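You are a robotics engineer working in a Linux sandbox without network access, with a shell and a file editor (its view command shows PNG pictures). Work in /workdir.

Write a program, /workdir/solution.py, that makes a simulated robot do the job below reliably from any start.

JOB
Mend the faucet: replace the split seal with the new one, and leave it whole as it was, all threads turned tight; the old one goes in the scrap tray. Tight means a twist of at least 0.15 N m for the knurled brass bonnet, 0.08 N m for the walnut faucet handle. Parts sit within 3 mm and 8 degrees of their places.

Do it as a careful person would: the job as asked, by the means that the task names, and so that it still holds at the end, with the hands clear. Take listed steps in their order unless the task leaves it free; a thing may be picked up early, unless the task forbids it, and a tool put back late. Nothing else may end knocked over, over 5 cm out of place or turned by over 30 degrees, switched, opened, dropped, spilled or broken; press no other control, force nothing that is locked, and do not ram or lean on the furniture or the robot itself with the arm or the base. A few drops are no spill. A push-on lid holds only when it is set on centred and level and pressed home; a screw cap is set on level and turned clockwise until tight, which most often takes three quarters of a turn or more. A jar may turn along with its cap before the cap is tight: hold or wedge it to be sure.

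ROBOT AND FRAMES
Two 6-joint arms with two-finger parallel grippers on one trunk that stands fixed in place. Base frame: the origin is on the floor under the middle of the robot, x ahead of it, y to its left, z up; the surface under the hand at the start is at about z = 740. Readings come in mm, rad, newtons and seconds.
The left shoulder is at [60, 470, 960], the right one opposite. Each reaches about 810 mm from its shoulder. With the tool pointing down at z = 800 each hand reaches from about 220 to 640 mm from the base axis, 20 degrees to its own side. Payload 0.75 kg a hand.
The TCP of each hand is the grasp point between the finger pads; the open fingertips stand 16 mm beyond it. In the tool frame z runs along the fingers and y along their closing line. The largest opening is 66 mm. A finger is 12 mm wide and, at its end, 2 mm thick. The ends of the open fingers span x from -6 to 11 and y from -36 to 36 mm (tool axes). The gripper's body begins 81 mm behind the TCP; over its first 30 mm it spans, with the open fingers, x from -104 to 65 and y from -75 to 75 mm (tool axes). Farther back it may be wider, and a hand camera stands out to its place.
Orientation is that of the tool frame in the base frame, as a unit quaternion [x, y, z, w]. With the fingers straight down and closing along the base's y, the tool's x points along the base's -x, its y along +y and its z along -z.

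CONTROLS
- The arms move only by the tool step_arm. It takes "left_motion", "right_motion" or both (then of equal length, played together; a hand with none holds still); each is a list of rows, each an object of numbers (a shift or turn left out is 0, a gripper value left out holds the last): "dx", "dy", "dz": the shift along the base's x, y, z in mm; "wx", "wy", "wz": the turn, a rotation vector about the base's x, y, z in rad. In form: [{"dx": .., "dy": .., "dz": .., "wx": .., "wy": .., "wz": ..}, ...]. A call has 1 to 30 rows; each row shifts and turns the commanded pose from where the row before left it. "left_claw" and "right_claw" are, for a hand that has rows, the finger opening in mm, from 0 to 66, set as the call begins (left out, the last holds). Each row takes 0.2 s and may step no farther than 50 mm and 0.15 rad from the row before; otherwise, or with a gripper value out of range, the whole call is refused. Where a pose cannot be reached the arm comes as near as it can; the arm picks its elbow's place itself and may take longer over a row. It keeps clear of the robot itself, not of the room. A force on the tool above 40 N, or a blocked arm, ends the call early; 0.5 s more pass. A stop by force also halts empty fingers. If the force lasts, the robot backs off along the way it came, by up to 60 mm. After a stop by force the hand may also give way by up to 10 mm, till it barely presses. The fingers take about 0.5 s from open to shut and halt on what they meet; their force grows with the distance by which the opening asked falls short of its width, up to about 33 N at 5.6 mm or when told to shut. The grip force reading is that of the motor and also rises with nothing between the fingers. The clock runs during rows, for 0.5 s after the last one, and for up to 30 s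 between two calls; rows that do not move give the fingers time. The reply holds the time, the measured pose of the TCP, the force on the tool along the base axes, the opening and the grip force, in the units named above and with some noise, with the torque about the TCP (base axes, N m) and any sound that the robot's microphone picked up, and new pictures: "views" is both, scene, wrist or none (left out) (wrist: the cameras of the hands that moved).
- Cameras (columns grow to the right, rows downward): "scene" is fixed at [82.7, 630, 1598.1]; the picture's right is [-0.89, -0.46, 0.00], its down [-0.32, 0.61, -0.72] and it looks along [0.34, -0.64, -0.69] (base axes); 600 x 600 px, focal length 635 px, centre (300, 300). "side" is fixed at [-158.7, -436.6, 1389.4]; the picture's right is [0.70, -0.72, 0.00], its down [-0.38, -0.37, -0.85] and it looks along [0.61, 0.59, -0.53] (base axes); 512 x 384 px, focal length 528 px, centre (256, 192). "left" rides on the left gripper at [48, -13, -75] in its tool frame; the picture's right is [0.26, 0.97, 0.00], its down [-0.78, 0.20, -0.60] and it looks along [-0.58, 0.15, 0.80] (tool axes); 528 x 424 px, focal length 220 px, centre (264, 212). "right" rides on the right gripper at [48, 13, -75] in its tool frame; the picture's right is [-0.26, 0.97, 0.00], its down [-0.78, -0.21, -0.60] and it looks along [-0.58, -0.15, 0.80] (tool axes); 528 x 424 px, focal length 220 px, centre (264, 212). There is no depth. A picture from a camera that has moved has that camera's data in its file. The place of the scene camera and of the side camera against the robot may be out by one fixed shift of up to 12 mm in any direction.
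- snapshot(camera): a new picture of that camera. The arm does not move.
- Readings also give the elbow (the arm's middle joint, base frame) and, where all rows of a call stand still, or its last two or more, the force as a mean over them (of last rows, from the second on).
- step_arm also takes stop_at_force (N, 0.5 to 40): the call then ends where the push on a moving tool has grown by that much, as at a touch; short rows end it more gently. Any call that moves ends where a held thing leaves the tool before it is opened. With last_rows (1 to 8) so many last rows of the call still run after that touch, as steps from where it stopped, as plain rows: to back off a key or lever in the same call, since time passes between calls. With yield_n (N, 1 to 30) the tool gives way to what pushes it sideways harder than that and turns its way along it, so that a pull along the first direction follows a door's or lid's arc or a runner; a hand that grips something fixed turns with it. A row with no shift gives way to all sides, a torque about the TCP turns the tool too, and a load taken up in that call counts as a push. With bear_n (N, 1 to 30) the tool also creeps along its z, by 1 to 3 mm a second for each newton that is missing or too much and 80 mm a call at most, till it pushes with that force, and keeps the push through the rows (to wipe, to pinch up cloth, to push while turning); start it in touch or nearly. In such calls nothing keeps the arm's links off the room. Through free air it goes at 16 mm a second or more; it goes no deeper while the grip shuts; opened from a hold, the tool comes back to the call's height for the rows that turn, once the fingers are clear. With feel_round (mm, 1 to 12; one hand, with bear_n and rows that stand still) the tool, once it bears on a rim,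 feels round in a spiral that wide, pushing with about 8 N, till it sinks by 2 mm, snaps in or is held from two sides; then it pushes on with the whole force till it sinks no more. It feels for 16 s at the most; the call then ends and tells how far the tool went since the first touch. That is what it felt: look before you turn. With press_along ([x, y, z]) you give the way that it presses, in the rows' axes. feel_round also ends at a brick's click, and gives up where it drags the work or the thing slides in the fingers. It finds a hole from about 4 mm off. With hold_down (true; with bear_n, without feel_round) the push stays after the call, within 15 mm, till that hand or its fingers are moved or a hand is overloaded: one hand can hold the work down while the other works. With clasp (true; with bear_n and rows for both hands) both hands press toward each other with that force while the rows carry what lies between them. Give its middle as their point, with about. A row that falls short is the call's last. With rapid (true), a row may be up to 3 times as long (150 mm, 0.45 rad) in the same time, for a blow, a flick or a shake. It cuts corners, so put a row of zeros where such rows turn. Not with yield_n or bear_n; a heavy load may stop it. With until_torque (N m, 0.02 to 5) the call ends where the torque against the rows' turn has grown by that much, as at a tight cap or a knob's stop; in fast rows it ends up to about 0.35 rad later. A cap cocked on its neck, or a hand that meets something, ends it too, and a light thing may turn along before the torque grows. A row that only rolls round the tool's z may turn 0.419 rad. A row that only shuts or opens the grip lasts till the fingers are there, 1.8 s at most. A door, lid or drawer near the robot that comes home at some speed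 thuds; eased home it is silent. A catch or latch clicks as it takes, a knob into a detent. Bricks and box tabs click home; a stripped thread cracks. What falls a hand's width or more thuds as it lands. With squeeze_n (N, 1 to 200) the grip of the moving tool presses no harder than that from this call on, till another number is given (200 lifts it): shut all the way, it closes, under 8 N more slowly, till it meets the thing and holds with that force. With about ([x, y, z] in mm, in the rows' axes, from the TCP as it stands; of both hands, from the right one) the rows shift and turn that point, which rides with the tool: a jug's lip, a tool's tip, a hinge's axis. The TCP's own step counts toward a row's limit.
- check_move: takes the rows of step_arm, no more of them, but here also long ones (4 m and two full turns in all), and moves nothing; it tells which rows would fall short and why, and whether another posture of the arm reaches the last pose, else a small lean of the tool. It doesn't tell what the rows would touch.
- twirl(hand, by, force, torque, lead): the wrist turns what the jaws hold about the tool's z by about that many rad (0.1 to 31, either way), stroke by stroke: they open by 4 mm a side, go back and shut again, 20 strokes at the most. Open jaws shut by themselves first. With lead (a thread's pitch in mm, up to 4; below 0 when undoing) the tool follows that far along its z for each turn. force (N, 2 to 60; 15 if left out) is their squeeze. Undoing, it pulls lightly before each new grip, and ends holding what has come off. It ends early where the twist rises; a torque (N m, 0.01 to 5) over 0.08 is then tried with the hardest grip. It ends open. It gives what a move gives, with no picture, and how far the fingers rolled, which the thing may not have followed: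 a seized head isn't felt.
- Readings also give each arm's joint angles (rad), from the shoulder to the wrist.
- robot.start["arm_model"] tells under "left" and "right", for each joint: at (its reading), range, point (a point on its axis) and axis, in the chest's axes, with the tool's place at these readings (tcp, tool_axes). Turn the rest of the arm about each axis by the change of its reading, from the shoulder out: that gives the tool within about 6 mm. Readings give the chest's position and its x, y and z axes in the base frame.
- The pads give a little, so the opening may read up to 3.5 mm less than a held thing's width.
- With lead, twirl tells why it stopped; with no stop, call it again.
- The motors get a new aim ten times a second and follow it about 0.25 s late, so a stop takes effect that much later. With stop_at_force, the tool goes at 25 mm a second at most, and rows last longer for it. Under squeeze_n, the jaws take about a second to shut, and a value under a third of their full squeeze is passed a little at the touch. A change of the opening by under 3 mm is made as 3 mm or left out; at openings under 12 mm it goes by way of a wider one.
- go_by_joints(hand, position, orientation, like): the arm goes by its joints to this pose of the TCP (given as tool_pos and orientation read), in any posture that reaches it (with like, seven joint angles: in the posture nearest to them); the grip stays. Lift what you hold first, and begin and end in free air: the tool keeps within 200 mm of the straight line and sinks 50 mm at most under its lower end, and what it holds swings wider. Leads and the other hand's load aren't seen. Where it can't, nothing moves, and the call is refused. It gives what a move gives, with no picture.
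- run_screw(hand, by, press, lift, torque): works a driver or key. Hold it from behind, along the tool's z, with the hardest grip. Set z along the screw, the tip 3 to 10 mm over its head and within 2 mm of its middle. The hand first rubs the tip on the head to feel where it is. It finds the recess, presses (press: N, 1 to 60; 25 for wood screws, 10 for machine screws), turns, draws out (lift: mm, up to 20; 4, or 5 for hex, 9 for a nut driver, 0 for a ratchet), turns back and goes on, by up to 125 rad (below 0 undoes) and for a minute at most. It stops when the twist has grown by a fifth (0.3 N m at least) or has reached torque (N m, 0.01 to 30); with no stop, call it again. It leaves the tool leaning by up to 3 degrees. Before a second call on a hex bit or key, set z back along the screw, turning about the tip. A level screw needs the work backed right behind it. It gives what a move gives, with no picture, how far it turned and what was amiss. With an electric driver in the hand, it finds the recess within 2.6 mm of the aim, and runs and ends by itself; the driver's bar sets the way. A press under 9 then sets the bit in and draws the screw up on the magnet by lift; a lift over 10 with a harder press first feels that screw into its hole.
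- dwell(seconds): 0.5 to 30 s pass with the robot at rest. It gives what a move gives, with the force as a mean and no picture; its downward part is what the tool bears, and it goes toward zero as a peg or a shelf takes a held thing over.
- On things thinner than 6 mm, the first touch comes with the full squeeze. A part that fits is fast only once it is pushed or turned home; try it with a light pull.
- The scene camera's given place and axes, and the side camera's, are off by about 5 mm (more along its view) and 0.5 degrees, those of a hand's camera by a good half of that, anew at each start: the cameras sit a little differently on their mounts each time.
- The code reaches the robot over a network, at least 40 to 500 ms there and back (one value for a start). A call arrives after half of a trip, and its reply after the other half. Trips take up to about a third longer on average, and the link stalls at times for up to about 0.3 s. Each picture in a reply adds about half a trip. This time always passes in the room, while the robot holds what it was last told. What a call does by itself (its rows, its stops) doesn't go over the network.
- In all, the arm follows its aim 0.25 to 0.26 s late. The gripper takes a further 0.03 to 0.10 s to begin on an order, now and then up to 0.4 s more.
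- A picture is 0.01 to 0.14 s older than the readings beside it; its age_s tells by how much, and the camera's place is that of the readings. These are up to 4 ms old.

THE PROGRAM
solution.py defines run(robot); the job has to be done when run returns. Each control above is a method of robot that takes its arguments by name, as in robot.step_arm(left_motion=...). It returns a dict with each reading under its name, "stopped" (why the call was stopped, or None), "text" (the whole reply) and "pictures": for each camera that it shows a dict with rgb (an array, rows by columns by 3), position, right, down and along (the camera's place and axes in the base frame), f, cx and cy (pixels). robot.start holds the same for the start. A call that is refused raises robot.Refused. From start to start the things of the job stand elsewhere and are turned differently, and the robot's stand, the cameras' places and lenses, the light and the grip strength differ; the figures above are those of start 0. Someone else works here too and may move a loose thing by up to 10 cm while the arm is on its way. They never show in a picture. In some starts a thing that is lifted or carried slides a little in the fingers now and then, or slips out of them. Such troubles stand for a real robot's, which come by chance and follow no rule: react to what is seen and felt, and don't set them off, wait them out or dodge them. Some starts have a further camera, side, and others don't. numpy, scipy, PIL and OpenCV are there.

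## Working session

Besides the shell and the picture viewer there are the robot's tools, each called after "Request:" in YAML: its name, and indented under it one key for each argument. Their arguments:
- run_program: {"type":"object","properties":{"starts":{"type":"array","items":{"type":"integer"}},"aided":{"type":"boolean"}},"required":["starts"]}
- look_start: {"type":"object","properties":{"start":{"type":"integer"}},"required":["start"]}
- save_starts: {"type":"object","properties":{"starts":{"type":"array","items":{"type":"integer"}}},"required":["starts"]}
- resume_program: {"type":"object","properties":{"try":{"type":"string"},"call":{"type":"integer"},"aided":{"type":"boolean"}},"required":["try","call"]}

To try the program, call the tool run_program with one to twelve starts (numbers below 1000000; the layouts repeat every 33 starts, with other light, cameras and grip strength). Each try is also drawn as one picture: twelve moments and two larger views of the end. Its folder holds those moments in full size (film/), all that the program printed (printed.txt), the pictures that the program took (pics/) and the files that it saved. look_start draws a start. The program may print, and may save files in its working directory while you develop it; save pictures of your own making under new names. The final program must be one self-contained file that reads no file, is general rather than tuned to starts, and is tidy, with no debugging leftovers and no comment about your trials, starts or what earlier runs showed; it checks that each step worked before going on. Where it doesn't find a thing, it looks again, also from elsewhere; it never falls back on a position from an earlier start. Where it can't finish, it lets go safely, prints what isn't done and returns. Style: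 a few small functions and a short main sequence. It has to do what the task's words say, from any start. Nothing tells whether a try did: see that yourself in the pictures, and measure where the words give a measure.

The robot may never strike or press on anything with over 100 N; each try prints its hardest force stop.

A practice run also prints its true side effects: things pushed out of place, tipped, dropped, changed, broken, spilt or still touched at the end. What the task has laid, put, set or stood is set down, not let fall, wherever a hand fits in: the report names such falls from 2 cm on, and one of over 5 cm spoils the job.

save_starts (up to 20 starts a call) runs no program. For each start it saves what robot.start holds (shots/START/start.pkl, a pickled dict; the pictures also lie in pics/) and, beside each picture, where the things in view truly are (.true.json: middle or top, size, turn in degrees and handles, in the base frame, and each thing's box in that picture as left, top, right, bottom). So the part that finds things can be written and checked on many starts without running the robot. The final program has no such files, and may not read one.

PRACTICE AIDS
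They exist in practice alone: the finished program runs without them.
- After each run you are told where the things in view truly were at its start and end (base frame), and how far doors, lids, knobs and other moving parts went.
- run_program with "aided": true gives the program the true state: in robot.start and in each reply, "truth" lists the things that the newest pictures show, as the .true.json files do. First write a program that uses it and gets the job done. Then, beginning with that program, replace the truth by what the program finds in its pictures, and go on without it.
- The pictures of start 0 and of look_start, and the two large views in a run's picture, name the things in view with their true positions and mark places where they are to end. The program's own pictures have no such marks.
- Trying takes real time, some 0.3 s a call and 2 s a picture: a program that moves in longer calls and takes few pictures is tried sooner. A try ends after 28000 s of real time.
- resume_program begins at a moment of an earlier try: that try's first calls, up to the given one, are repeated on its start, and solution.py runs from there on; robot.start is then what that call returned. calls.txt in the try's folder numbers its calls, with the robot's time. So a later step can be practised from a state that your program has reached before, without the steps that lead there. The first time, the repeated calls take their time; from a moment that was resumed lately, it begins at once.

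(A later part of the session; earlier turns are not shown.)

```bash
cd /workdir && cat src/10_geometry.py src/15_parts.py src/20_edges.py src/25_seeing.py
```

```text
"""Mend the faucet: take off handle, bonnet and friction ring, change the seal, build it up again.

Lengths are in mm and angles in rad. Places are given in the faucet's frame: the origin lies on the
table under the stem, x points from the spout to the upright, z is up. A pose of a hand is
(x, y, z, yaw, tilt): yaw counts from the direction away from the shoulder, and tilt swings the
fingertips forward about their closing line, which so stays level.
"""
import copy
import functools
from itertools import product

import cv2
import numpy as np
from scipy import ndimage
from scipy.optimize import least_squares
from scipy.spatial import cKDTree
from scipy.spatial.transform import Rotation

norm = np.linalg.norm
DOWN = np.diag([-1.0, 1.0, -1.0])
TIP = 16.0  # the fingertips stand this far beyond the TCP


class Trouble(Exception):
    """A step did not work."""


# ---------------------------------------------------------------- geometry

def turn(vector):
    return cv2.Rodrigues(np.array(vector, float))[0]


def frame(rotation, origin):
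    T = np.eye(4)
    T[:3, :3], T[:3, 3] = rotation, origin
    return T


def shifted(six):
    return frame(turn(six[3:6]), six[:3])


def inverse(T):
    return frame(T[:3, :3].T, -T[:3, :3].T @ T[:3, 3])


def carry(T, points):
    return np.asarray(points, float) @ T[:3, :3].T + T[:3, 3]


def difference(A, B):
    """Shift and rotation vector that lead from frame A to frame B."""
    return np.r_[B[:3, 3] - A[:3, 3], Rotation.from_matrix(B[:3, :3] @ A[:3, :3].T).as_rotvec()]


def squared_up(axes):
    u, _, v = np.linalg.svd(np.transpose(axes))
    return u @ v


def unit(vectors):
    return vectors / (norm(vectors, axis=-1, keepdims=True) + 1e-9)


def circle(count):
    angles = (np.arange(count) + 0.5) * 2 * np.pi / count
    return np.stack([np.cos(angles), np.sin(angles), 0 * angles], 1)


def grid(*axes):
    return np.stack(np.meshgrid(*axes, indexing="ij"), -1).astype(float)


class Chain:
    """Kinematics of one arm, as its readings tell them."""

    def __init__(self, start, hand):
        model = start["arm_model"][hand]
        used = [i for i, axis in enumerate(model["axis"]) if norm(axis) > 0.5]
        chest = np.array(start["chest position"], float)
        self.at = np.array(model["at"])[used]
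        self.limits = np.array(model["range"])[used]
        self.points = np.array(model["point"])[used] + chest
        self.axes = unit(np.array(model["axis"])[used])
        self.home = frame(squared_up(model["tool_axes"]), model["tcp"] + chest)

    def forward(self, q, jacobian=False):
        R, t, axes, points = np.eye(3), np.zeros(3), [], []
        for axis, point, angle in zip(self.axes, self.points, q - self.at):
            axes.append(R @ axis)
            points.append(R @ point + t)
            R = R @ turn(axis * angle)
            t = points[-1] - R @ point
        T = frame(R, t) @ self.home
        if jacobian:
            return T, np.c_[np.cross(axes, T[:3, 3] - points), axes].T
        return T

    def solve(self, T, q):
        """The joint angles near q that give the frame T; None where it is out of reach."""
        for _ in range(25):
            here, J = self.forward(q, True)
            step = np.linalg.lstsq(J, difference(here, T), rcond=None)[0]
            q = q + step * min(1.0, 0.4 / (np.abs(step).max() + 1e-12))
            if np.abs(step).max() < 1e-4:
                return q
        return None


# ---------------------------------------------------------------- the parts

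class Part:
    """A round part: its outline as (radius, height), its colour against the table, its height on the faucet,
    the height at which it meets the stem, where and how hard the fingers take it, the twist that makes it
    tight, how its axis slopes when it lies, and from how much of a lean it comes to stand by itself."""

    def __init__(self, name, profile, colour, seat, entry, level,
                 force=200, torque=0.0, sides=24, slope=0.0, lean=0.55):
        self.name, self.colour, self.sides, self.slope, self.lean = name, colour, sides, slope, lean
        self.radius, self.height = np.max(profile, 0)
        self.profile = [(0, profile[0][1])] + profile + [(0, self.height)]
        self.seat, self.entry, self.level, self.force, self.torque = seat, entry, level, force, torque
        self.pinch = np.array((0.5, 0, 4) if torque else (3.5, 0, 13))
        self.opening = 2 * self.radius + 18

    def point(self, tilt, lean=0.0, lower=0):
        """The middle of the part's foot in the tool's frame, when it is taken with this tilt and leans so far."""
        foot = turn([0, -lean, 0])[:, 2] * (self.level - lower) + [0, 0, 4 * abs(np.sin(tilt))]
        return self.pinch + turn([0, tilt, 0]) @ foot

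    def middle(self, T):
        return carry(T, [0, 0, self.height / 2])

    def depth(self, lean):
        """How far the leaning part reaches below the middle of its foot."""
        corners = self.profile + [(self.profile[1][0], 0)]
        return max(radius * abs(np.sin(lean)) - z * np.cos(lean) for radius, z in corners)

    def rests(self, place):
        """The frames in which the part may come to rest on a place: standing, lying any way round, or on its head."""
        lying = [(k * np.pi / 4, np.pi / 2 - self.slope) for k in range(8)]
        return [frame(turn([0, 0, yaw]), place)
                @ shifted([-np.sin(lean) * self.height / 2, 0, self.depth(lean), 0, lean, 0])
                for yaw, lean in [(0, 0)] + lying + [(0, np.pi)] * bool(self.torque)]

    def spread(self, aside, up, lean=0.0):
        """How far a fit may shift and turn the part."""
        return np.array([aside, aside, up, lean, lean, 0.3 * (self.sides < 24)])

    def fills(self, width):
        return 2 * self.radius - 8 < width < 2 * self.radius + 3


def washer(height):
    return [(5.4, 0), (9.7, 0), (9.7, height), (5.4, height)]


# Colours are (middle, spread) of lightness, red over green and green over blue, less those of the table.
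WALNUT = (-0.9, 0.1, 0.0), (0.42, 0.1, 0.17)
BRASS = (-0.3, 0.08, 0.5), (0.7, 0.2, 0.25)
WHITE = (0.0, -0.22, -0.3), (0.55, 0.11, 0.15)
BLACK = (-1.2, -0.15, -0.24), (0.5, 0.15, 0.2)
RED = (-0.6, 0.55, -0.12), (0.7, 0.25, 0.25)
BLUE = (-0.4, -0.56, -0.68), (0.6, 0.25, 0.3)

STEM_TOP, PITCH, THREAD = 142.0, 1.6, 4.8
HANDLE = Part("handle", [(11.8, 16), (15.8, 50), (15.5, 78.3), (11.3, 84)], WALNUT, 126, STEM_TOP, 70,
              torque=0.08, sides=8, slope=0.09, lean=0.1)
BONNET = Part("bonnet", [(11, 0), (15.6, 0), (15.6, 23), (12.8, 31), (5.4, 31)], BRASS, 90, 119, 19, torque=0.15)
RING = Part("friction ring", washer(8), WHITE, 109, STEM_TOP, 5.8, 20)
OLD_SEAL = Part("split seal", washer(9), BLACK, 100, STEM_TOP, 5.3, 8)
NEW_SEAL = Part("new seal", washer(9), RED, 100, STEM_TOP, 4.7, 8)


# ---------------------------------------------------------------- pictures and edges

class View:
    """A picture of a hand's camera, with the joint angles at which it was taken."""

    def __init__(self, picture, q, width):
        self.rgb = picture["rgb"]
        self.focal, self.centre = picture["f"], np.array([picture["cx"], picture["cy"]]) - 0.5
        self.q, self.width, self.pose, self.marks = q, width, np.eye(4), None

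    def project(self, points, pose=None):
        pose = self.pose if pose is None else pose
        seen = (points - pose[:3, 3]) @ pose[:3, :3]
        return self.centre + self.focal * seen[..., :2] / np.maximum(seen[..., 2:], 1.0)


def sample(image, pixels, outside=np.nan):
    flat = pixels.reshape(-1, pixels.shape[-2], 2).astype(np.float32)
    values = cv2.remap(np.float32(image), flat[..., 0], flat[..., 1], cv2.INTER_LINEAR, borderValue=[outside] * 4)
    return values.reshape(pixels.shape[:-1] + image.shape[2:])


def line(a, b, bright, count):
    """Edge samples from a to b: rows of (point, direction, way to the bright side)."""
    a, b = np.array(a, float), np.array(b, float)
    share = 0.05 + 0.9 * (np.arange(count)[:, None] + 0.5) / count
    return np.stack(np.broadcast_arrays(a + share * (b - a), unit(b - a), np.array(bright, float)), 1)


def rim(centre, radius, count, outward=1):
    """Edge samples round a level circle."""
    c = circle(count)
    return np.stack([centre + radius * c, c[:, [1, 0, 2]] * [-1, 1, 0], outward * c], 1)


def find_edges(view, image, edges, reach, pose=None):
    """Search across each edge for the step in brightness. Gives its pixel, normal and height."""
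    at = view.project(edges[:, 0], pose)
    along = unit(view.project(edges[:, 0] + 0.1 * edges[:, 1], pose) - at)
    normal = along[:, ::-1] * [1, -1]
    normal *= np.sign(((view.project(edges[:, 0] + 0.1 * edges[:, 2], pose) - at) * normal).sum(1))[:, None]
    steps = np.arange(-reach - 1.5, reach + 1.6, 0.25)
    across = at[:, None] + normal[:, None] * steps[:, None]
    profile = np.mean([sample(image, across + side * along[:, None]) for side in (-0.8, 0, 0.8)], 0)
    rise, steps = profile[:, 6:] - profile[:, :-6], steps[3:-3]
    rise[~np.isfinite(rise).all(1)] = 0
    best = (rise * np.exp(-0.5 * (steps / reach / 1.3) ** 2)).argmax(1)
    height = rise[np.arange(len(best)), best]
    weight = np.clip(rise - 0.5 * height[:, None], 0, None) * (np.abs(steps - steps[best, None]) < 1.6)
    offset = (weight * steps).sum(1) / (weight.sum(1) + 1e-6)
    return at + normal * offset[:, None], normal, height


def mark(view, image, edges, reach, least, pose=None):
    """The edges that show in the picture, as (model points, pixels, normals)."""
    pixels, normals, heights = find_edges(view, image, edges, reach, pose)
    shown = heights > least
    return edges[shown, 0], pixels[shown], normals[shown]


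def misfit(view, marks, pose):
    points, pixels, normals = marks
    return ((view.project(points, pose) - pixels) * normals).sum(1)


def robust_fit(residuals, spread, start=None, scale=0.3):
    """Least squares that shrugs off stray edges, with each unknown held near 0 by its spread."""
    spread = np.array(spread, float)

    def terms(x):
        r = residuals(x * spread)
        return np.r_[np.sign(r) * scale * np.sqrt(np.log1p((r / scale) ** 2)), x]
    first = np.zeros(len(spread)) if start is None else start / spread
    return least_squares(terms, first, max_nfev=30, xtol=1e-4, ftol=1e-5).x * spread


# ---------------------------------------------------------------- seeing the parts

TONES = np.float32([[1 / 3, 1, 0], [1 / 3, -1, 1], [1 / 3, 0, -1]])
WOOD = (5.1, 0.25, 0.4)


def colour_range(view):
    """The least and the most that the logarithms of the picture's colours may be.

    They differ where red and green are burnt out, which are then at most as strong as in wood.
    """
    smooth = cv2.GaussianBlur(np.float32(view.rgb), (0, 0), 0.7)
    (red, green, blue), burnt = cv2.split(np.log(smooth + 12)), cv2.split(np.clip((smooth - 242) / 10, 0, 1))
    blue += burnt[2] * np.maximum(2 * green - red - blue, 0)
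    least = cv2.merge([red, green, blue])
    green += burnt[1] * (1 - burnt[2]) * np.maximum(blue + 0.3 - green, 0)
    red += burnt[0] * np.maximum(green + np.minimum(0.7 * (green - blue), 0.21) - red, 0)
    return least, cv2.merge([red, green, blue])


@functools.lru_cache(10)
def tones(view):
    """The picture as (lightness, red over green, green over blue), each measured against the table's wood."""
    least, most = colour_range(view)
    seen = most[::4, ::4].reshape(-1, 3) @ TONES
    seen = seen[(np.abs(seen - WOOD) < (0.65, 0.2, 0.22)).all(1)]
    wood = np.float32(np.median(seen, 0) if len(seen) > 200 else WOOD)
    return np.clip(wood @ np.linalg.inv(TONES) + 0.1, least, most) @ TONES - wood


def is_wood(t):
    return (np.abs(t[..., 0]) < 0.45) & (np.abs(t[..., 1] - 0.02) < 0.08) & (np.abs(t[..., 2]) < 0.12)


def is_glare(view):
    """Which pixels are burnt out to white, in a picture so bright that they may well be wood."""
    return (view.rgb.min(-1) > 240) & (tones(view)[..., 0] < 0.05)


@functools.lru_cache(10)
def slopes(view):
    return [cv2.Sobel(tones(view) * np.float32([1, 1.5, 1.5]), -1, *order, scale=1 / 8) for order in ((1, 0), (0, 1))]


@functools.lru_cache(10)
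def likeness(view, colour):
    middle, spread = np.float32(colour)
    return np.exp(-0.5 * (((tones(view) - middle) / spread) ** 2).sum(-1) ** 2 / 2)


def outline(part, T, view):
    """What shows of a part at T: its edges and its faces as (points, ways) in its own frame, and the faces' areas."""
    a = np.array([circle(part.sides) * radius + [0, 0, z] for radius, z in part.profile])
    b = np.roll(a, -1, 1)
    normals = np.cross(b[1:] - a[:-1], a[1:] - b[:-1])
    areas = (unit(carry(inverse(T), view.pose[:3, 3]) - a[:-1]) * normals).sum(-1)
    facing, sharp = areas > 0, (unit(normals[1:]) * unit(normals[:-1])).sum(-1) < 0.97
    creases, flanks = (facing[1:] != facing[:-1]) | facing[1:] & sharp, facing != np.roll(facing, 1, 1)
    ends = zip(np.r_[a[1:-1][creases], a[:-1][flanks]], np.r_[b[1:-1][creases], a[1:][flanks]])
    edges = np.concatenate([line(p, q, p, int(norm(q - p) / 3) + 1) for p, q in ends])
    facing[[0, -1]] = False
    middles = (a[1:] + a[:-1] + b[1:] + b[:-1]) / 4
    return (edges[:, 0], edges[:, 1]), (middles[facing], unit(b - a)[1:][facing]), areas[facing]


def placed(points, turns, feet):
    return points @ turns.transpose(0, 2, 1) + feet[:, None]


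def steps(view, points, ways, turns, feet):
    """How clearly, from 0 to 1, the picture has a step across these ways at these points, in each of many frames."""
    at, ahead = [view.project(placed(p, turns, feet)) for p in (points, points + ways)]
    along, (right, down) = unit(ahead - at), slopes(view)
    step = norm(sample(right, at, 0) * along[..., 1:] - sample(down, at, 0) * along[..., :1], axis=-1)
    return step / (step + 0.07)


def plainness(view, part, T):
    """How free of steps the faces of a part at T are. A knurl that runs the wrong way spoils it, cracks do not."""
    if part is OLD_SEAL:
        return 1.0
    _, faces, areas = outline(part, T, view)
    return 1 - steps(view, *faces, T[None, :3, :3], T[None, :3, 3])[0] @ areas / areas.sum()


def fit_part(views, part, guess, spread, rounds=8):
    """Shift and turn a part about its gripped middle till its edges and colour match the pictures.

    The spread says how far it may be from the guess, along and about the guess's axes.
    Gives a score from 0 to 1 and the part's frame.
    """
    pivot, spread, random = np.array([0, 0, part.level]), np.array(spread, float), np.random.default_rng(0)
    best, T = np.zeros(6), guess
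    for size in 1.2 * 0.6 ** np.arange(rounds):
        trials = np.r_[[best], best + size * random.standard_normal((int(300 + 1500 * size), 6))]
        turns = guess[:3, :3] @ Rotation.from_euler("XYZ", (trials * spread)[:, 3:]).as_matrix()
        feet, scores = carry(guess, pivot + (trials * spread)[:, :3]) - turns @ pivot, 0
        for view in views:
            edges, faces, _ = outline(part, T, view)
            colour = sample(likeness(view, part.colour), view.project(placed(faces[0], turns, feet)), 0)
            scores += steps(view, *edges, turns, feet).mean(1) * np.sqrt(colour.mean(1)) / len(views)
        i = (scores * (1 - 0.01 * (trials ** 2 * (spread > 0)).sum(1))).argmax()
        best, T = trials[i], frame(turns[i], feet[i])
    return scores[i], T


def fit_resting(views, part, guesses, along):
    """The best fit of a part that may shift and turn, on what it rests on, from one of several frames.

    A lying part may be so far from them along its axis.
    """
    fits = []
    for guess in guesses:
        up = np.abs(guess[2, :3])
        score, T = fit_part(views, part, guess, np.r_[(1 - up) * (4, 4, along), 0.3 * up])
        fits.append((score * (1 + 0.1 * T[2, 2]) * sum(plainness(view, part, T) for view in views), score, T))
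    return max(fits, key=lambda fit: fit[0])[1:]
```

```bash
cd /workdir && cat src/30_arm.py src/40_faucet.py
```

```text
# ---------------------------------------------------------------- an arm

# Errors of the readings: base shift and turn, offsets of joints 2 to 6, camera shift and turn, glare.
ERROR_SPREAD = np.r_[40, 40, 20, 0.006, 0.006, 0.05, 0.012, 0.012, 0.06, 0.04, 0.07, 4, 4, 5, [0.005] * 3, 0.3]
# How far the command has to lead each joint to move it backward or forward, against weight and friction.
LEAD = np.array([[-1, -31, -14, -2.5, -4, -4], [1, -6, -3, 2.5, 5, 4]]) * 1e-3
RUN_UP = np.array([-8, -42, -24, 17, 34, -20]) * 1e-3  # the joints begin an exact approach this far from its end
FINGERTIPS = np.array([3.5, 0, TIP])
UP = np.array([0, 0, 1.0, 0, 0])


class Arm:
    """One arm with its camera. It takes a point of its tool to true poses, allowing for reading errors
    and joint friction. That point is the foot of the part that it holds or is about to take."""

    def __init__(self, robot, hand):
        self.robot, self.hand, self.side = robot, hand, 1 if hand == "left" else -1
        self.chain = Chain(robot.start, hand)
        self.base = frame(np.eye(3), [0, 0, -740.0])
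        self.errors, self.trim = np.zeros(len(ERROR_SPREAD)), np.zeros(6)
        self.read(robot.start)
        self.mount = inverse(self.chain.forward(self.q)) @ self.stated(robot.start["pictures"][hand])
        self.aim = self.aim_for(self.q, 0.5)
        self.point, self.held, self.upright = FINGERTIPS, None, 0.0
        self.plate_views, self.finger_view = [], None

    @staticmethod
    def stated(picture):
        return frame(squared_up([picture["right"], picture["down"], picture["along"]]), picture["position"])

    def read(self, reply):
        turned = Rotation.from_quat(reply[self.hand + "_orientation"]).as_matrix()
        guess = np.delete(reply[self.hand + "_joint angles"], 2)
        q = self.chain.solve(frame(turned, reply[self.hand + "_tool_pos"]), guess)
        self.q, self.stopped = guess if q is None else q, reply.get("stopped")
        self.width, self.twist = reply[self.hand + "_width"], -turned[:, 2] @ reply[self.hand + "_wrist_torque"]
        self.push = reply[self.hand + "_ft_force"][2]
        self.reply = reply #D

    def tool(self, q, errors=None):
        """Where the tool truly is at the readings q."""
        e = self.errors if errors is None else errors
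        return shifted(e[:6]) @ self.base @ self.chain.forward(q + np.r_[0, e[6:11]])

    def camera_mount(self, errors=None):
        e = self.errors if errors is None else errors
        return frame(self.mount[:3, :3] @ turn(e[14:17]), self.mount[:3, 3] + e[11:14])

    def shoulder(self):
        return carry(shifted(self.errors[:6]) @ self.base, self.chain.points[1])

    def bearing(self, place):
        way = place[:2] - self.shoulder()[:2]
        return np.arctan2(way[1], way[0])

    def pose(self, q=None):
        T = self.tool(self.q if q is None else q)
        place = carry(T, self.point)
        R = turn([0, 0, -self.bearing(place)]) @ T[:3, :3]
        return np.r_[place, np.arctan2(-R[0, 1], R[1, 1]), np.arctan2(-R[2, 0], -R[2, 2])]

    def frame_of(self, pose, point):
        """The tool's frame that puts the given point of the tool at the pose."""
        R = turn([0, 0, self.bearing(pose) + pose[3]]) @ turn([0, -pose[4], 0]) @ DOWN
        return frame(R, pose[:3] - R @ point)

    def joints(self, pose, point, near=None):
        """The readings that go with a pose; None where the arm would be stretched or at a stop."""
        offsets = np.r_[0, self.errors[6:11]]
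        T = inverse(shifted(self.errors[:6]) @ self.base) @ self.frame_of(np.array(pose, float), point)
        if near is None:
            way = T[:2, 3] - self.chain.points[0, :2]
            near = np.array([-self.side * np.arctan2(way[1], way[0]), 0.3, 1.5, 0, 1.2, self.side * pose[3]])
        q = self.chain.solve(T, near + offsets)
        if q is None:
            return None
        q, (low, high) = q - offsets, self.chain.limits.T
        return q if q[2] > 0.5 and q[4] > 0.2 and (q > low + 0.08).all() and (q < high - 0.08).all() else None

    def reaches(self, pose, point=None, bend=0.0):
        q = self.joints(pose, self.point if point is None else point)
        return q is not None and q[2] > bend

    def aim_for(self, goal, way):
        """Make these joint angles the goal. Gives the command that takes the joints there from the way they come."""
        self.goal, self.way = goal, way
        return goal + LEAD[0] + way * (LEAD[1] - LEAD[0]) + self.trim

    def order(self, control, **arguments):
        """Give an order and read the reply. A stop is trouble, unless it was asked for."""
        try:
            self.read(control(**arguments))
        except self.robot.Refused as refusal:
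            raise Trouble("the %s arm refused an order (%s)" % (self.hand, refusal))
        if self.stopped:
            note('STOP', self.stopped, self.pose(), self.width, '|', self.reply['text'][:260].replace('\n', ' ')) #D
            self.aim = self.aim_for(self.q, 0.5)
            if "until_torque" not in arguments:
                raise Trouble("the %s arm was stopped (%s)" % (self.hand, self.stopped))

    def play(self, aims, **options):
        """Command a series of joint angles as rows."""
        frames = [self.chain.forward(aim) for aim in [self.aim] + aims]
        rows = []
        for a, b in zip(frames, frames[1:]):
            step = difference(a, b)
            count = int(max(norm(step[:3]) / 48, norm(step[3:]) / 0.145)) + 1
            rows += [dict(zip(("dx", "dy", "dz", "wx", "wy", "wz"), (step / count).tolist()))] * count
        self.aim = aims[-1]
        for first in range(0, len(rows), 30):
            self.order(self.robot.step_arm, **{self.hand + "_motion": rows[first:first + 30]}, **options)
            if self.stopped:
                break

    def swing(self, aim):
        """Command joint angles directly, which is more exact than rows are."""
        T = self.chain.forward(aim)
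        try:
            self.order(self.robot.go_by_joints, hand=self.hand, like=np.insert(aim, 2, 0).tolist(),
                       position=T[:3, 3].tolist(), orientation=Rotation.from_matrix(T[:3, :3]).as_quat().tolist())
            self.aim = aim
        except Trouble:
            note('SWING REFUSED', _tb.format_exc()[-300:]) #D
            if self.stopped:
                raise
            self.play([aim] * 3)

    def solved(self, pose):
        goal = self.joints(pose, self.point)
        if goal is None:
            raise Trouble("the %s arm does not reach that far" % self.hand)
        return goal

    def jump(self, pose):
        self.swing(self.aim_for(self.solved(pose), 0.5))

    def move(self, *poses, **options):
        """Go straight from pose to pose. Gives by how much the last one was missed."""
        start, end, aims = self.pose(self.goal), self.solved(poses[-1]), []
        for pose in np.array(poses, float):
            count = int(max(norm((pose - start)[:3]) / 25, norm((pose - start)[3:]) / 0.13)) + 1
            for between in np.linspace(start, pose, count + 1)[1:]:
                goal = self.joints(between, self.point, self.goal)
                if goal is not None:
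                    way = self.way + 5 * (goal - self.goal) / (LEAD[1] - LEAD[0])
                    aims.append(self.aim_for(goal, way.clip(0, 1)))
            start = pose
        self.play(aims + [self.aim_for(end, self.way)], **options)
        note('move', self.hand[0], pose, 'miss', pose[:3] - self.pose()[:3], 'way', self.way, 'dq', (end - self.q) * 1e3, 'Fz', self.push, 'tw', self.twist, 'w', self.width) #D
        return pose[:3] - self.pose()[:3]

    def ease(self):
        """Let the arm stand where it is, pushing to no side."""
        self.play([self.aim_for(self.q, 0.5)])

    def approach(self, pose, across, up):
        """Come down to a pose, with every joint from the same side each time, till it is met that closely."""
        if self.move(pose + 9 * UP)[2] < -9 and self.push > 9:
            raise Trouble("something is in the way of the %s hand" % self.hand)
        goal = self.solved(pose)
        J = self.chain.forward(goal, True)[1]
        for _ in range(8):
            aim = self.aim_for(goal, 1.0 * (RUN_UP < 0))
            self.swing(aim + RUN_UP)
            self.swing(aim)
            _m = pose[:3] - self.pose()[:3] #D
            self.ease()
            miss = pose[:3] - self.pose()[:3]
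            if norm(miss) > 15:
                raise Trouble("the %s hand does not get to its place" % self.hand)
            wanted = np.r_[0.6 * miss @ self.base[:3, :3], np.zeros(9)]
            step = np.linalg.lstsq(np.r_[J[:3], 80 * J[3:], 40 * np.eye(6)], wanted, rcond=None)[0]
            self.trim = np.clip(self.trim + step, -0.012, 0.012)
            note('approach', _ + 1, pose, 'first', _m, 'miss', miss, 'dq', (goal - self.q) * 1e3, 'trim', self.trim * 1e3, 't', _STATE['time']) #D
            if norm(miss[:2]) < across and abs(miss[2]) < up:
                break

    def claw(self, opening, force=200):
        _p = self.pose() #D
        self.play([self.aim] * (2 if opening else 6), squeeze_n=force, **{self.hand + "_claw": float(opening)})
        note('claw', opening, force, 'w', self.width, self.reply[self.hand + '_grasp_force'], 'moved', (self.pose() - _p)[:3]) #D

    def work_with(self, T):
        """Take the foot of a part at the frame T as the tool's point, and note the tilt that stands it upright."""
        held = inverse(self.tool(self.q)) @ T
        self.point, self.upright = held[:3, 3] * [1, 0, 1], np.arctan2(*-held[[0, 2], 2])

    def look(self):
        picture = self.robot.snapshot(camera=self.hand)["pictures"][self.hand]
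        q = self.chain.solve(self.stated(picture) @ inverse(self.mount), self.q)
        view = View(picture, self.q if q is None else q, self.width)
        view.pose = self.tool(view.q) @ self.camera_mount()
        keep(self, view) #D
        return view


# ---------------------------------------------------------------- finding the faucet, calibrating the arms

# Rods (from, to, radius) that cover the faucet: body, spout, bonnet, handle and the upright.
FAUCET_RODS = [((45, 0, 78), (-28, 0, 78), 17), ((-25, 0, 75), (-48, 0, 30), 9), ((0, 0, 80), (0, 0, 122), 18),
               ((0, 0, 120), (0, 0, 200), 17), ((54, -12, 0), (54, -12, 90), 14), ((54, 12, 0), (54, 12, 90), 14)]


def on_plate(points, margin=0):
    """Which points lie over the faucet's foot plate or its two tabs."""
    x, y = points[..., 0], abs(points[..., 1])
    return (abs(x - 5) < 55 + margin) & (y < 45 + margin) | (abs(x) < 12 + margin) & (y < 67 + margin)


def on_marks(points, margin=0):
    """Which points lie over the plate's white label or its two bolts."""
    x, y = points[..., 0], abs(points[..., 1])
    return (abs(x + 39) < 8 + margin) & (y < 35 + margin) | (np.hypot(x, y - 57) < 4.5 + margin)


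def behind_faucet(eye, points):
    rays = unit(points - eye)
    balls = np.concatenate([np.linspace([*a, radius], [*b, radius], 8) for a, b, radius in FAUCET_RODS])
    ways = balls[:, :3] - eye
    return ((ways ** 2).sum(1) - (rays @ ways.T) ** 2 < balls[:, 3] ** 2).any(-1)


def finger_edges(width):
    """The outline of both fingers near their tips, in the tool's frame."""
    edges = []
    for s in (-1, 1):
        y = s * (width / 2 + 0.07)
        edges += [line([7.0, y, TIP], [0.2, y, TIP], [0, -s / 2, 1], 8),
                  line([-2.02, y + s * 0.18, 14], [-9.54, y + s * 2.21, -8], [-1, -s, 0], 16),
                  line([9.08, y + s * 3.13, 13], [13.38, y + s * 12.14, -8], [1, 0, 1], 16)]
    return np.concatenate(edges)


def plate_edges(eye):
    """The edges of the faucet's dark foot plate, its label and its bolts that show from this place."""
    edges = []

    def side(a, b, outward, count, top):
        z = 2.2 if np.dot(eye[:2] - a, outward) > 0 else top
        edges.append(line([*a, z], [*b, z], [*outward, 0], count))
    side((-50, -45), (-50, 45), (-1, 0), 30, 6.9)
    for s in (-1, 1):
        side((60, s * 24), (60, s * 45), (1, 0), 7, 6.9)
        side((-50, s * 45), (-16, s * 45), (0, s), 13, 6.9)
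        side((16, s * 45), (60, s * 45), (0, s), 13, 6.9)
        side((-12, s * 67.1), (12, s * 67.1), (0, s), 8, 3.5)
        side((s * 12.2, 49), (s * 12.2, 67), (s, 0), 6, 3.5)
        side((s * 12.2, -49), (s * 12.2, -67), (s, 0), 6, 3.5)
        edges += [line([-47.5, s * 35.4, 8.8], [-30.6, s * 35.4, 8.8], [0, -s, 0], 6),
                  line([-39.05 + s * 8.43, -35.4, 8.8], [-39.05 + s * 8.43, 35.4, 8.8], [-s, 0, 0], 24),
                  rim([0, s * 56.95, 6.5], 4.4, 10, -1)]
    edges = np.concatenate(edges)
    return edges[~behind_faucet(eye, edges[:, 0])]


def match_plate(view, low, high, angles):
    """Search a part of the table for the foot plate. Gives the score and the plate's frame."""
    places = grid(np.arange(low[0] - 80, high[0] + 81, 2), np.arange(low[1] - 80, high[1] + 81, 2), [6])[:, :, 0]
    image = sample(view.rgb, view.project(places), 130.0)
    around = grid(np.arange(-80, 81, 2), np.arange(-80, 81, 2), [0])[:, :, 0]
    best = (0.0, np.eye(4))
    for angle in angles:
        turned = around @ turn([0, 0, angle])
        x, y = turned[..., 0], turned[..., 1]
        pattern = np.where(on_plate(turned)[..., None], (75, 85, 90), (230, 180, 115)).astype(np.float32)
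        pattern[on_marks(turned)] = 255
        mask = on_plate(turned, 10) & (x < 45) & ((abs(y) > 16) | (x < -52))
        score = cv2.matchTemplate(image, pattern, cv2.TM_CCOEFF_NORMED, mask=mask.astype(np.float32))
        score[~(np.abs(score) <= 1)] = 0
        i, j = np.unravel_index(score.argmax(), score.shape)
        if score[i, j] > best[0]:
            best = (score[i, j], frame(turn([0, 0, angle]), places[i + 40, j + 40] * [1, 1, 0]))
    return best


def fit_plate(view, pose, reaches=(5, 3, 2, 2)):
    """Fit the camera's pose to the plate's edges and note them in the view. Gives the pose, or None.

    The fit allows for the glare by which, in a bright picture, the light side of each edge spreads.
    """
    red = np.float32(view.rgb[..., 0])
    for reach in reaches:
        marks = mark(view, red, plate_edges(pose[:3, 3]), reach, 35, pose)
        if len(marks[0]) < 80:
            return None
        step = robust_fit(lambda x: misfit(view, marks, shifted(x) @ pose) + x[6],
                          [10] * 3 + [0.1] * 3 + [1.5], scale=0.12 * reach)
        pose = shifted(step) @ pose
    agreed = np.abs(misfit(view, marks, pose) + step[6]) < 0.5
    note('plate', agreed.sum(), len(agreed), step[6]) #D
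    if agreed.sum() < 80 or agreed.mean() < 0.75:
        return None
    view.marks = tuple(m[agreed] for m in marks)
    return pose


def fit_fingers(arm, views):
    """The fingers stay put in the pictures, so the brightest of these shows their outline."""
    view = arm.finger_view = copy.copy(views[0])
    red = np.max([v.rgb[..., 0] for v in views], 0)
    errors = arm.errors.copy()

    def mount(shift):
        errors[11:14] = shift
        return arm.camera_mount(errors)
    shift = np.zeros(3)
    for reach in (16, 10, 6, 4, 2, 2):
        view.marks = mark(view, red, finger_edges(view.width), reach, 35, mount(shift))
        shift = robust_fit(lambda x: misfit(view, view.marks, mount(x)), ERROR_SPREAD[11:14], shift, 0.15 * reach)
    agreed = np.abs(misfit(view, view.marks, mount(shift))) < 1
    note('fingers', shift, agreed.sum()) #D
    if agreed.sum() < 50:
        raise Trouble("the fingers do not show in the %s camera" % arm.hand)


def fit_errors(arm, scale=0.3):
    """Find the reading errors that explain all pictures of the plate and of the fingers."""
    def residuals(e):
        mount = arm.camera_mount(e)
        misfits = [misfit(v, v.marks, arm.tool(v.q, e) @ mount) for v in arm.plate_views]
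        if arm.finger_view:
            misfits += [misfit(arm.finger_view, arm.finger_view.marks, mount)] * 2
        return np.concatenate(misfits) + e[17]
    for s in (10.0, scale):
        arm.errors = robust_fit(residuals, ERROR_SPREAD, arm.errors, s)
    note('errors', len(arm.plate_views), 'med', np.median(np.abs(residuals(arm.errors))), arm.errors[:3], arm.errors[3:11] * 57.3, arm.errors[11:14], arm.errors[14:17] * 57.3) #D


def learn_from(arm, view):
    """Add a picture to the arm's calibration, if it shows the plate."""
    pose = fit_plate(view, view.pose) if len(arm.plate_views) > 3 else None
    if pose is None:
        plate = match_plate(view, (-40, -40), (40, 40), np.radians([-8, -4, 0, 4, 8]))[1]
        pose = fit_plate(view, inverse(plate) @ view.pose)
    if pose is not None:
        arm.plate_views.append(view)
        fit_errors(arm)
        view.pose = arm.tool(view.q) @ arm.camera_mount()
    return pose is not None


def find_faucet(left, right):
    """Look round with the left hand till the plate shows, and put both arms into the faucet's frame."""
    lookouts = [(280, 170, 304, 0.3, 0), (300, 60, 304, 0.8, 0.1), (300, 280, 304, 0.3, 0), (250, 120, 314, -0.4, 0)]
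    for angles in (range(-12, 13, 4), range(0, 360, 6)):
        for pose in lookouts:
            left.move(pose)
            view = left.look()
            score, plate = match_plate(view, (230, -150), (620, 380), np.radians(angles))
            note('match', score, plate[:2, 3]) #D
            if score > 0.45 and fit_plate(view, inverse(plate) @ view.pose) is not None:
                for arm in (left, right):
                    arm.base = inverse(plate) @ arm.base
                left.plate_views.append(view)
                fit_errors(left)
                return view
    raise Trouble("the faucet is nowhere to be seen")


def calibrate(arm):
    """Look at the plate from several poses. Gives the pictures."""
    out = unit(np.r_[-arm.shoulder()[:2], 0])
    across = np.array([-out[1], out[0], 0])
    least = max(0, norm(arm.shoulder()[:2]) - 600)
    views = []
    for back, aside, height, yaw, tilt in [(90, 0, 254, -0.9, 0), (70, -50, 254, 0.9, 0), (100, 60, 254, 1.8, 0),
                                           (90, 50, 244, 0, 0.3), (150, 50, 154, -0.3, 0), (150, -50, 154, 0.3, 0),
                                           (120, 0, 244, 0, -0.15)]:
        pose = np.r_[across * aside * arm.side - out * (back + least), yaw * arm.side, tilt] + [0, 0, height, 0, 0]
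        if arm.reaches(pose):
            arm.move(pose)
            views.append(arm.look())
            learn_from(arm, views[-1])
    if len(arm.plate_views) < 3:
        raise Trouble("the %s camera sees too little of the faucet" % arm.hand)
    fit_fingers(arm, views)
    fit_errors(arm)
    for view in views:
        view.pose = arm.tool(view.q) @ arm.camera_mount()
    return views
```

```bash
cd /workdir && cat src/50_table.py src/70_main.py
```

```text
# ---------------------------------------------------------------- the table

CELL = 4.0
CELLS = grid(np.arange(-330, 261, CELL), np.arange(-520, 441, CELL), [0])[:, :, 0]
PLATE, PLATE_TOP, BOARD_TOP = on_plate(CELLS, 7), 7.5, 12.0
PLATE_MARKS = on_marks(CELLS, 8)
TRAY_HALF, TRAY_FLOOR, TRAY_RIM = np.array([60, 45]), 4.0, 26.0
DECK_FRONT, DECK_TOP = 116.0, 95.0  # the robot's own stand, before its shoulders and over the table
LEAFLET_TOP = 270.0
SURE = 0.3  # the least score of a fit that is believed
# Boxes (low corner, high corner, widens with the opening) that cover a hand, in the tool's frame.
HAND_BOXES = [((-7, -4, -5), (12, 4, TIP), 1), ((-18, -18, -50), (27, 18, -5), 1), ((-18, -38, -81), (20, 38, -50), 1),
              ((-28, -75, -112), (24, 75, -81), 0), ((-42, -40, -230), (42, 40, -112), 0),
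              ((-105, -25, -135), (-28, 25, -88), 0), ((20, -28, -92), (62, 28, -62), 0)]


def hand_points(width):
    points = []
    for low, high, widens in HAND_BOXES:
        spread = np.array([0, widens * width / 2, 0])
        sides = [np.linspace(a, b, int((b - a) / 13) + 2) for a, b in zip(low - spread, high + spread)]
        points.append(grid(*sides).reshape(-1, 3))
    return np.concatenate(points)


def rod_points(a, b, radius):
    way = unit(np.subtract(b, a))
    first = unit(np.cross(way, [0.1, 1, 0.1]))
    ring = circle(10) @ np.array([first, np.cross(way, first), way]) * radius
    return (np.linspace(a, b, int(norm(np.subtract(b, a)) / 7) + 2)[:, None] + ring).reshape(-1, 3)


def near(place, radius):
    return norm(CELLS[..., :2] - place[:2], axis=-1) < radius


def from_above(view, image, height):
    """The picture laid onto the cells of the table, at a height over them."""
    return sample(image, view.project(CELLS + [0, 0, height]), 0)


def mean_round(cells, outer, inner=-1):
    distance = norm(grid(*[np.arange(-9, 10) * CELL] * 2), axis=-1)
    ring = ((distance <= outer) & (distance > inner)).astype(np.float32)
    return cv2.filter2D(cells, -1, ring / ring.sum())


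def traces(view, part, height):
    """How much each cell looks as if the part rested on it and were that high."""
    like, around = likeness(view, part.colour), (part.radius + 17, part.radius + 8)
    low, high = [from_above(view, like, share * height) for share in (0.4, 0.9)]
    wood = mean_round(from_above(view, is_wood(tones(view)), 0.4 * height), *around)
    inside = np.minimum(mean_round(low, part.radius - 1), mean_round(high, part.radius - 1))
    patches = ndimage.label(inside > 0.15)[0]
    small = np.bincount(patches.ravel())[patches] * CELL ** 2 < 8 * part.radius * (part.height + 2 * part.radius)
    shown = ~behind_faucet(view.pose[:3, 3], CELLS + [0, 0, 0.9 * height]) & ~(PLATE_MARKS & (part.colour is WHITE))
    return inside * (1 - mean_round(high, *around)) * (0.3 + 0.7 * wood) * (small & shown)


def blue_and_wood(view, height):
    return [from_above(view, image, height) for image in (likeness(view, BLUE), is_wood(tones(view)))]


def find_tray(views):
    """The frame of the tray's floor, or None."""
    blue, wood = np.sum([blue_and_wood(view, 18) for view in views], 0)
    blue = (blue - 0.5 * wood) / np.maximum(blue + wood, 1)
    around, best = grid(*[np.arange(-20, 21) * CELL] * 2, [0])[:, :, 0], (0.6, None)
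    for angle in np.radians(range(0, 180, 6)):
        beyond = (np.abs(around @ turn([0, 0, angle]))[..., :2] - TRAY_HALF).max(-1)
        shape = (beyond < 0) - 0.5 * ((beyond > 2) & (beyond < 12))
        score = cv2.filter2D(blue, -1, (shape / (beyond < 0).sum()).astype(np.float32))
        if score.max() > best[0]:
            best = (score.max(), frame(turn([0, 0, angle]), CELLS.reshape(-1, 3)[score.argmax()] + [0, 0, TRAY_FLOOR]))
    note('tray', best[0], best[1] is not None and best[1][:2, 3], 'truly', true_at('scrap tray')) #D
    return best[1]


class Table:
    """What is known of the table: bare wood, the tray, the frames of loose parts, the heights of mounted ones."""

    def __init__(self, views, shoulder):
        self.deck = CELLS[..., 0] < shoulder[0] + DECK_FRONT
        self.votes, self.shunned = np.zeros(PLATE.shape), near(np.zeros(2), 105)
        self.places, self.lost, self.tray = {}, {}, find_tray(views)
        self.stem = {part: part.seat for part in (OLD_SEAL, RING, BONNET, HANDLE)}
        self.add(views)
        pale = ndimage.binary_closing(self.votes < 0, np.ones((7, 7))) & ~self.tray_cells(16)
        self.leaflet = ndimage.binary_opening(pale & (CELLS[..., 0] > 66) & (CELLS[..., 1] > -240), np.ones((10, 10)))

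    def add(self, views):
        """Each picture votes for the cells that show wood, and against those that show something pale."""
        for view in views:
            pale = np.where(is_glare(view), 0.15, tones(view)[..., 0] > -0.2)
            self.votes += from_above(view, np.where(is_wood(tones(view)), 1, -pale), 0)
        return views

    def bare(self):
        return ndimage.binary_opening(self.votes > 0.5, np.ones((3, 3))) & ~PLATE & ~self.leaflet & ~self.deck

    def top(self):
        """The cells that lie well within the table's edges."""
        patches = ndimage.label(self.bare())[0]
        largest = np.argwhere(patches == 1 + np.bincount(patches.ravel())[1:].argmax())
        hull = cv2.fillConvexPoly(np.zeros(PLATE.shape, np.uint8), cv2.convexHull(np.int32(largest[:, ::-1])), 1)
        return ndimage.binary_erosion(hull, iterations=2)

    def tray_cells(self, margin):
        if self.tray is None:
            return np.zeros(PLATE.shape, bool)
        return (np.abs(carry(inverse(self.tray), CELLS)[..., :2]) < TRAY_HALF + margin).all(-1)

    def floors(self, place):
        """The heights at which a part may rest at this place. What is not bare table may be the peg board."""
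        if self.tray_cells(-8)[near(place, 4)].any():
            return [TRAY_FLOOR]
        if on_plate(place):
            return [PLATE_TOP]
        return [0] if (self.bare() | PLATE)[near(place, 30)].mean() > 0.8 else [0, BOARD_TOP]

    def lose(self, part, place):
        """The part is not, or no longer, at this place, but it is likely to be near it."""
        self.places.pop(part, None)
        self.stem.pop(part, None)
        self.lost.setdefault(part, []).append(place * [1, 1, 0])

    def fit(self, views, part, place, any_way):
        """The score and frame of a part near this place, standing on the table or resting any way on anything."""
        rests = [T for z in self.floors(place) for T in part.rests(np.r_[place[:2], z])][:None if any_way else 1]
        score, T = fit_resting(views, part, rests, 3 + 0.1 * part.height)
        note('find', part.name, 'guess', place[:2], 'score', score, part.middle(T), 'axis', T[:3, 2], 'truly', true_at(part)) #D
        return score, T

    def finds(self, views, part, any_way=False):
        """The frames of what looks like the part in these pictures, the likeliest first.

        The farther from where it was lost, and the oftener it was sought in vain at a spot, the better it has to show.
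        """
        heights = [part.height] + [2 * part.radius] * any_way
        maps = np.array([np.max([traces(view, part, height) for height in heights], 0) for view in views])
        likely = ndimage.binary_dilation(self.bare(), iterations=6) & ~PLATE | self.tray_cells(0)
        total = maps.sum(0) * np.maximum(likely, 0.5 * any_way) * (self.top() & ~self.leaflet)
        for other, T in self.places.items():
            for place in np.linspace(T[:3, 3], carry(T, [0, 0, other.height]), 6):
                total[near(place, other.radius + 6)] = 0
        lost, fits = self.lost.get(part, []), []
        while total.max() > 0.08 and len(fits) < 3:
            guess = CELLS.reshape(-1, 3)[total.argmax()]
            score, T = self.fit([views[maps[:, near(guess, 8)].sum(1).argmax()]], part, guess, any_way)
            score *= 0.6 + 0.4 * max([0] + [1 - norm(guess - place) / 400 for place in lost[:1]])
            score *= 0.8 ** sum(norm((part.middle(T) - place)[:2]) < 15 for place in lost[1:])
            fits.append((score, total.max(), T))
            total[near(guess, 20) | near(part.middle(T), (part.radius + 0.5 * part.height) * any_way)] = 0
        return [T for score, _, T in sorted(fits, key=lambda fit: -fit[0] * fit[1] ** 0.3) if score > 0.8 * SURE]

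    def confirm(self, view, part, allowed=15):
        """Tells whether a part is no farther than allowed from where it is thought to be. If not, it is lost."""
        was = self.places[part]
        score, T = fit_resting([view], part, [was], 1.0)
        note('find', part.name, 'guess', part.middle(was)[:2], 'score', score, part.middle(T), 'axis', T[:3, 2], 'truly', true_at(part)) #D
        self.places[part] = T
        if score < SURE * (1 if was[2, 2] > 0.9 else 0.6) or norm(part.middle(T) - part.middle(was)) > allowed:
            self.lose(part, part.middle(was))
        return part in self.places

    def obstacles(self, but=None):
        """Points on all that a hand must not meet, but for the part that it is to take.

        What is not wood is taken as low. Close to that part it may be the part itself, and is only shunned.
        """
        covered, heights, floor = ~self.bare() & ~PLATE & ~self.tray_cells(16), np.full(PLATE.shape, 30.0), 0
        for part, T in self.places.items():
            covered &= ~near(part.middle(T), 22)
            if part is but:
                floor = T[2, 3] - part.depth(np.arccos(T[2, 2].clip(-1, 1)))
                heights[near(part.middle(T), 50 + 0.3 * part.height)] = floor - 6
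        covered = ndimage.binary_opening(covered, np.ones((2, 2)))
        heights[self.leaflet] = np.minimum(np.cumsum(self.leaflet, 0) * CELL * 2.8, LEAFLET_TOP)[self.leaflet]
        heights[self.deck] = DECK_TOP
        points = [CELLS[self.tray_cells(2) & ~self.tray_cells(-6)] + [0, 0, z] for z in (TRAY_RIM / 2, TRAY_RIM)]
        points += [rod_points(*rod) for rod in FAUCET_RODS[:2] + FAUCET_RODS[4:] + [((0, 0, 80), (0, 0, STEM_TOP), 11)]]
        parts = [(part, frame(np.eye(3), [0, 0, z])) for part, z in self.stem.items()] + list(self.places.items())
        points += [rod_points(T[:3, 3], carry(T, [0, 0, p.height]), p.radius) for p, T in parts if p is not but]
        points = np.concatenate(points + [CELLS[on_plate(CELLS, -2)] + [0, 0, 3]])
        return cKDTree(np.r_[points[points[:, 2] > floor + 1], np.c_[CELLS[covered][:, :2], heights[covered]]])


# ---------------------------------------------------------------- choosing poses

YAWS = np.linspace(-2.8, 2.8, 17)
ANY_TILT = (0, 0.12, -0.12, 0.25, -0.25, 0.38, -0.38, 0.5, 0.6, 0.7, -0.5, -0.6)
ASKEW = (1.05, np.inf)  # how askew to a part's axis the fingers may be: so as to stand it up, and if need be


def ways_to_take(arm, part, T, tilts, askew=np.inf):
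    """The choices (effort, pose, tool's point) for taking a part at T, with the fingers at most so askew to its axis.

    A lying part is taken across its axis, at any place along it.
    """
    lean, axis = np.arccos(T[2, 2].clip(-1, 1)), turn([0, 0, -arm.bearing(T[:3, 3])]) @ T[:3, 2]
    grips = [(yaw, lean, 7 * (lean > 2)) for yaw in YAWS]
    if np.sin(lean) > 0.5:
        grips = [(np.arctan2(way * axis[1], way * axis[0]), -way * lean, lower)
                 for way in (1, -1) for lower in np.arange(0, 0.7 * part.level, 15)]
    return [(25 * abs(tilt - lean) + 2 * abs(yaw) + 0.3 * lower,
             np.r_[T[:3, 3], yaw, tilt], part.point(tilt, lean, lower))
            for tilt in tilts for yaw, lean, lower in grips if abs(tilt - lean) < askew]


def ways_to_leave(arm, place, leans, best=0.0, yaws=YAWS):
    """The choices for setting the held part down at a place, leaning by one of these angles more than is best."""
    return [(60 * abs(lean - best) + 2 * abs(yaw),
             np.r_[place + [0, 0, arm.held.depth(lean)], yaw, arm.upright + lean], arm.point)
            for lean in np.add(leans, best) for yaw in yaws if abs(arm.upright + lean) < 1.3]


def plan(arm, choices, obstacles, width=50):
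    """The easiest of the choices that the hand can come down to, clear of all things. Gives (pose, point) or None."""
    best, hand = (np.inf, None), hand_points(width)
    for effort, pose, point in sorted(choices, key=lambda choice: choice[0]):
        if effort >= best[0]:
            break
        points = carry(arm.frame_of(pose, point), hand)
        gaps = obstacles.query(np.r_[points, points + [0, 0, 50]], distance_upper_bound=25)[0]
        gap = min(gaps.min(), points[hand[:, 2] < -55, 2].min(), 25)
        cost, beyond = effort + 1.5 * (25 - gap), np.r_[8 * unit(pose[:2] - arm.shoulder()[:2]), 0, 0, 0]
        margins = beyond, beyond + 50 * UP, -beyond - 12 * UP
        if gap > 6 and cost < best[0] and all(arm.reaches(pose + margin, point) for margin in margins):
            best = (cost, (pose.copy(), point))
    return best[1]


def free_spots(table, arm, next_arm):
    """Bare spots near the faucet that both arms reach, the handiest first."""
    gap = ndimage.distance_transform_edt(table.bare() & ~table.tray_cells(4)) * CELL
    cost = 0.25 * norm(CELLS, axis=-1) + 1.5 * np.maximum(60 - gap, 0) + np.maximum(CELLS[..., 0], 0)
    cost[(gap < 24) | table.shunned] = np.inf
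    for part, T in table.places.items():
        away = norm((CELLS - part.middle(T))[..., :2], axis=-1) - 0.3 * part.height * (T[2, 2] < 0.5)
        cost += np.maximum(95 - away, 0) + np.where(away < 42, np.inf, 0)
    for user in (arm, next_arm):
        reach = norm(CELLS[..., :2] - user.shoulder()[:2], axis=-1)
        cost += np.maximum(reach - (500 if arm is next_arm else 570), 0) + np.maximum(340 - reach, 0)
    spots = []
    while len(spots) < 18 and np.isfinite(cost.min()):
        spots.append(CELLS.reshape(-1, 3)[cost.argmin()])
        cost[near(spots[-1], 20 + 2 * len(spots))] = np.inf
    return spots


def handovers(table, arm, next_arm, tilts):
    """Spots for the held part, each with the choices for leaving it and for taking it again.

    It is to stand if it can. Else it is to lie so that the next grip is better for standing it up, or lie anyhow.
    """
    part, spots = arm.held, free_spots(table, arm, next_arm)
    leaning = np.arange(-5, 6) / 5 * part.lean
    for leans, spot in product(([0], leaning), spots):
        yield spot, ways_to_leave(arm, spot, leans), ways_to_take(next_arm, part, frame(np.eye(3), spot), tilts)
    lying = -np.sign(arm.upright) * (np.pi / 2 - part.slope)
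    for askew, spot, yaw in product(ASKEW, spots, sorted(YAWS[::2], key=abs)):
        T = frame(turn([0, 0, arm.bearing(spot) + yaw]) @ turn([0, -lying, 0]), spot + [0, 0, part.depth(lying)])
        yield spot, ways_to_leave(arm, spot, leaning, lying, [yaw]), ways_to_take(next_arm, part, T, ANY_TILT, askew)


# ---------------------------------------------------------------- the steps of the job

def survey(job):
    """Find the faucet, the tray and the new seal."""
    tag('survey') #D
    job.right.jump([250, -400, 304, 0, 0])
    job.left.jump([280, 170, 324, 0.3, 0])
    first = find_faucet(job.left, job.right)
    views = calibrate(job.left) + [first]
    job.table = Table(views, job.left.shoulder())
    for T in job.table.finds(views, NEW_SEAL)[:1]:
        job.table.places[NEW_SEAL] = T


def park(job, part):
    """Take a part off the faucet and stand it on the table."""
    if part in job.table.stem:
        take_off(job, part)
    if job.arm.held is part:
        put_aside(job)
    locate(job, part)


def discard(job, part):
    """Take a part off the faucet and lay it in the tray."""
    table = job.table
    if table.tray is None:
        table.tray = seek(job, "tray", find_tray)
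    place = table.tray[:3, 3]
    choices = ways_to_take(job.left, part, table.tray, ANY_TILT[:8])
    reached = plan(job.left, choices, table.obstacles(but=part), part.opening)
    fetch(job, part, job.left if reached else job.right, ANY_TILT)
    tag('discard') #D

    def still_there(view):
        blue, wood = [cells[near(place, 30)].mean() for cells in blue_and_wood(view, TRAY_FLOOR)]
        note('blue', blue, wood, 'truly', true_at('scrap tray')) #D
        found = find_tray([view])
        if blue < 0.3 or wood > 0.03 or (found is not None and job.arm.pose()[2] > 80):
            table.tray = found
        return table.tray is not None and norm(table.tray[:3, 3] - place) < 18
    lower(job, place, ways_to_leave(job.arm, place, np.subtract(ANY_TILT, job.arm.upright)), still_there)
    if not (still_there(job.arm.look()) and table.tray_cells(-4)[near(part.middle(locate(job, part)), 5)].all()):
        raise Trouble("the %s does not lie in the tray" % part.name)


def mount(job, part):
    """Put a part on the faucet, turn it tight if it has a thread, and see that it sits at its place."""
    arm, stem = job.left, job.table.stem
    if part in stem:
        reach_for(job, part)
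        grip_on_stem(job, part, 0)
    else:
        fetch(job, part, arm, mounting_tilts(job, part))
        put_on(job, part)
    if part.torque:
        slide(arm, stem[part], 7)
        tighten(job, part)
    elif slide(arm, part.seat + 2.5, 9, 4):
        slide(arm, part.seat - 3, 9)
        stem[part] = part.seat
    let_go(arm, part.opening)
    tag('on ' + part.name) #D
    see_on_stem(job, part)
    if stem[part] > part.seat + 1.5:
        raise Trouble("the %s does not sit at its place" % part.name)


def regroup(job):
    """After a step went wrong: note a part that has slipped out, and free the fingers if they hold none.

    A part that gave trouble at the stem is set down, to be looked at and taken anew.
    """
    arm, part, at_stem = job.arm, job.arm.held, norm(job.arm.pose()[:2]) < 6
    if part and not part.fills(arm.width):
        if at_stem:
            job.table.stem[part] = part.seat + THREAD * bool(part.torque)
        else:
            job.table.lose(part, arm.pose()[:3])
        arm.held = None
    if not arm.held:
        let_go(arm, max(arm.width + 12, 38) if arm.width < 36 else arm.width, 30)
    elif at_stem:
        arm.ease()
        draw_off(arm, part)
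        put_aside(job)
        job.table.lose(part, arm.pose()[:3])


def works(step, *arguments):
    try:
        step(*arguments)
    except Trouble as trouble:
        print("Trouble:", trouble)
        note('TROUBLE', trouble, 'truly', true_at(arguments[-1]) if isinstance(arguments[-1], Part) else '') #D
        return False
    return True


def persist(job, step, part, tries=8):
    """Try a step till it works. Tells whether it did."""
    ready = True
    for _ in range(tries):
        if ready and works(step, job, part):
            return True
        ready = works(regroup, job)
    return False


def withdraw(job):
    """Set down what a hand still holds, and take the hands clear."""
    for _ in range(6):
        if job.arm.held:
            works(set_down, job, job.arm, ANY_TILT)
    works(rest, job)


STEPS = [(park, HANDLE), (park, BONNET), (park, RING), (discard, OLD_SEAL),
         (mount, NEW_SEAL), (mount, RING), (mount, BONNET), (mount, HANDLE)]


def run(robot):
    job, undone = Job(robot), list(STEPS)
    if works(survey, job):
        for step, part in STEPS:
            if persist(job, step, part):
                undone.remove((step, part))
            elif step is not discard or part in job.table.stem or job.arm.held:
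                break
        withdraw(job)
    names = ["%s the %s" % (step.__name__, part.name) for step, part in undone]
    print("Not done: %s." % ", ".join(names) if undone else "The faucet is mended.")
```

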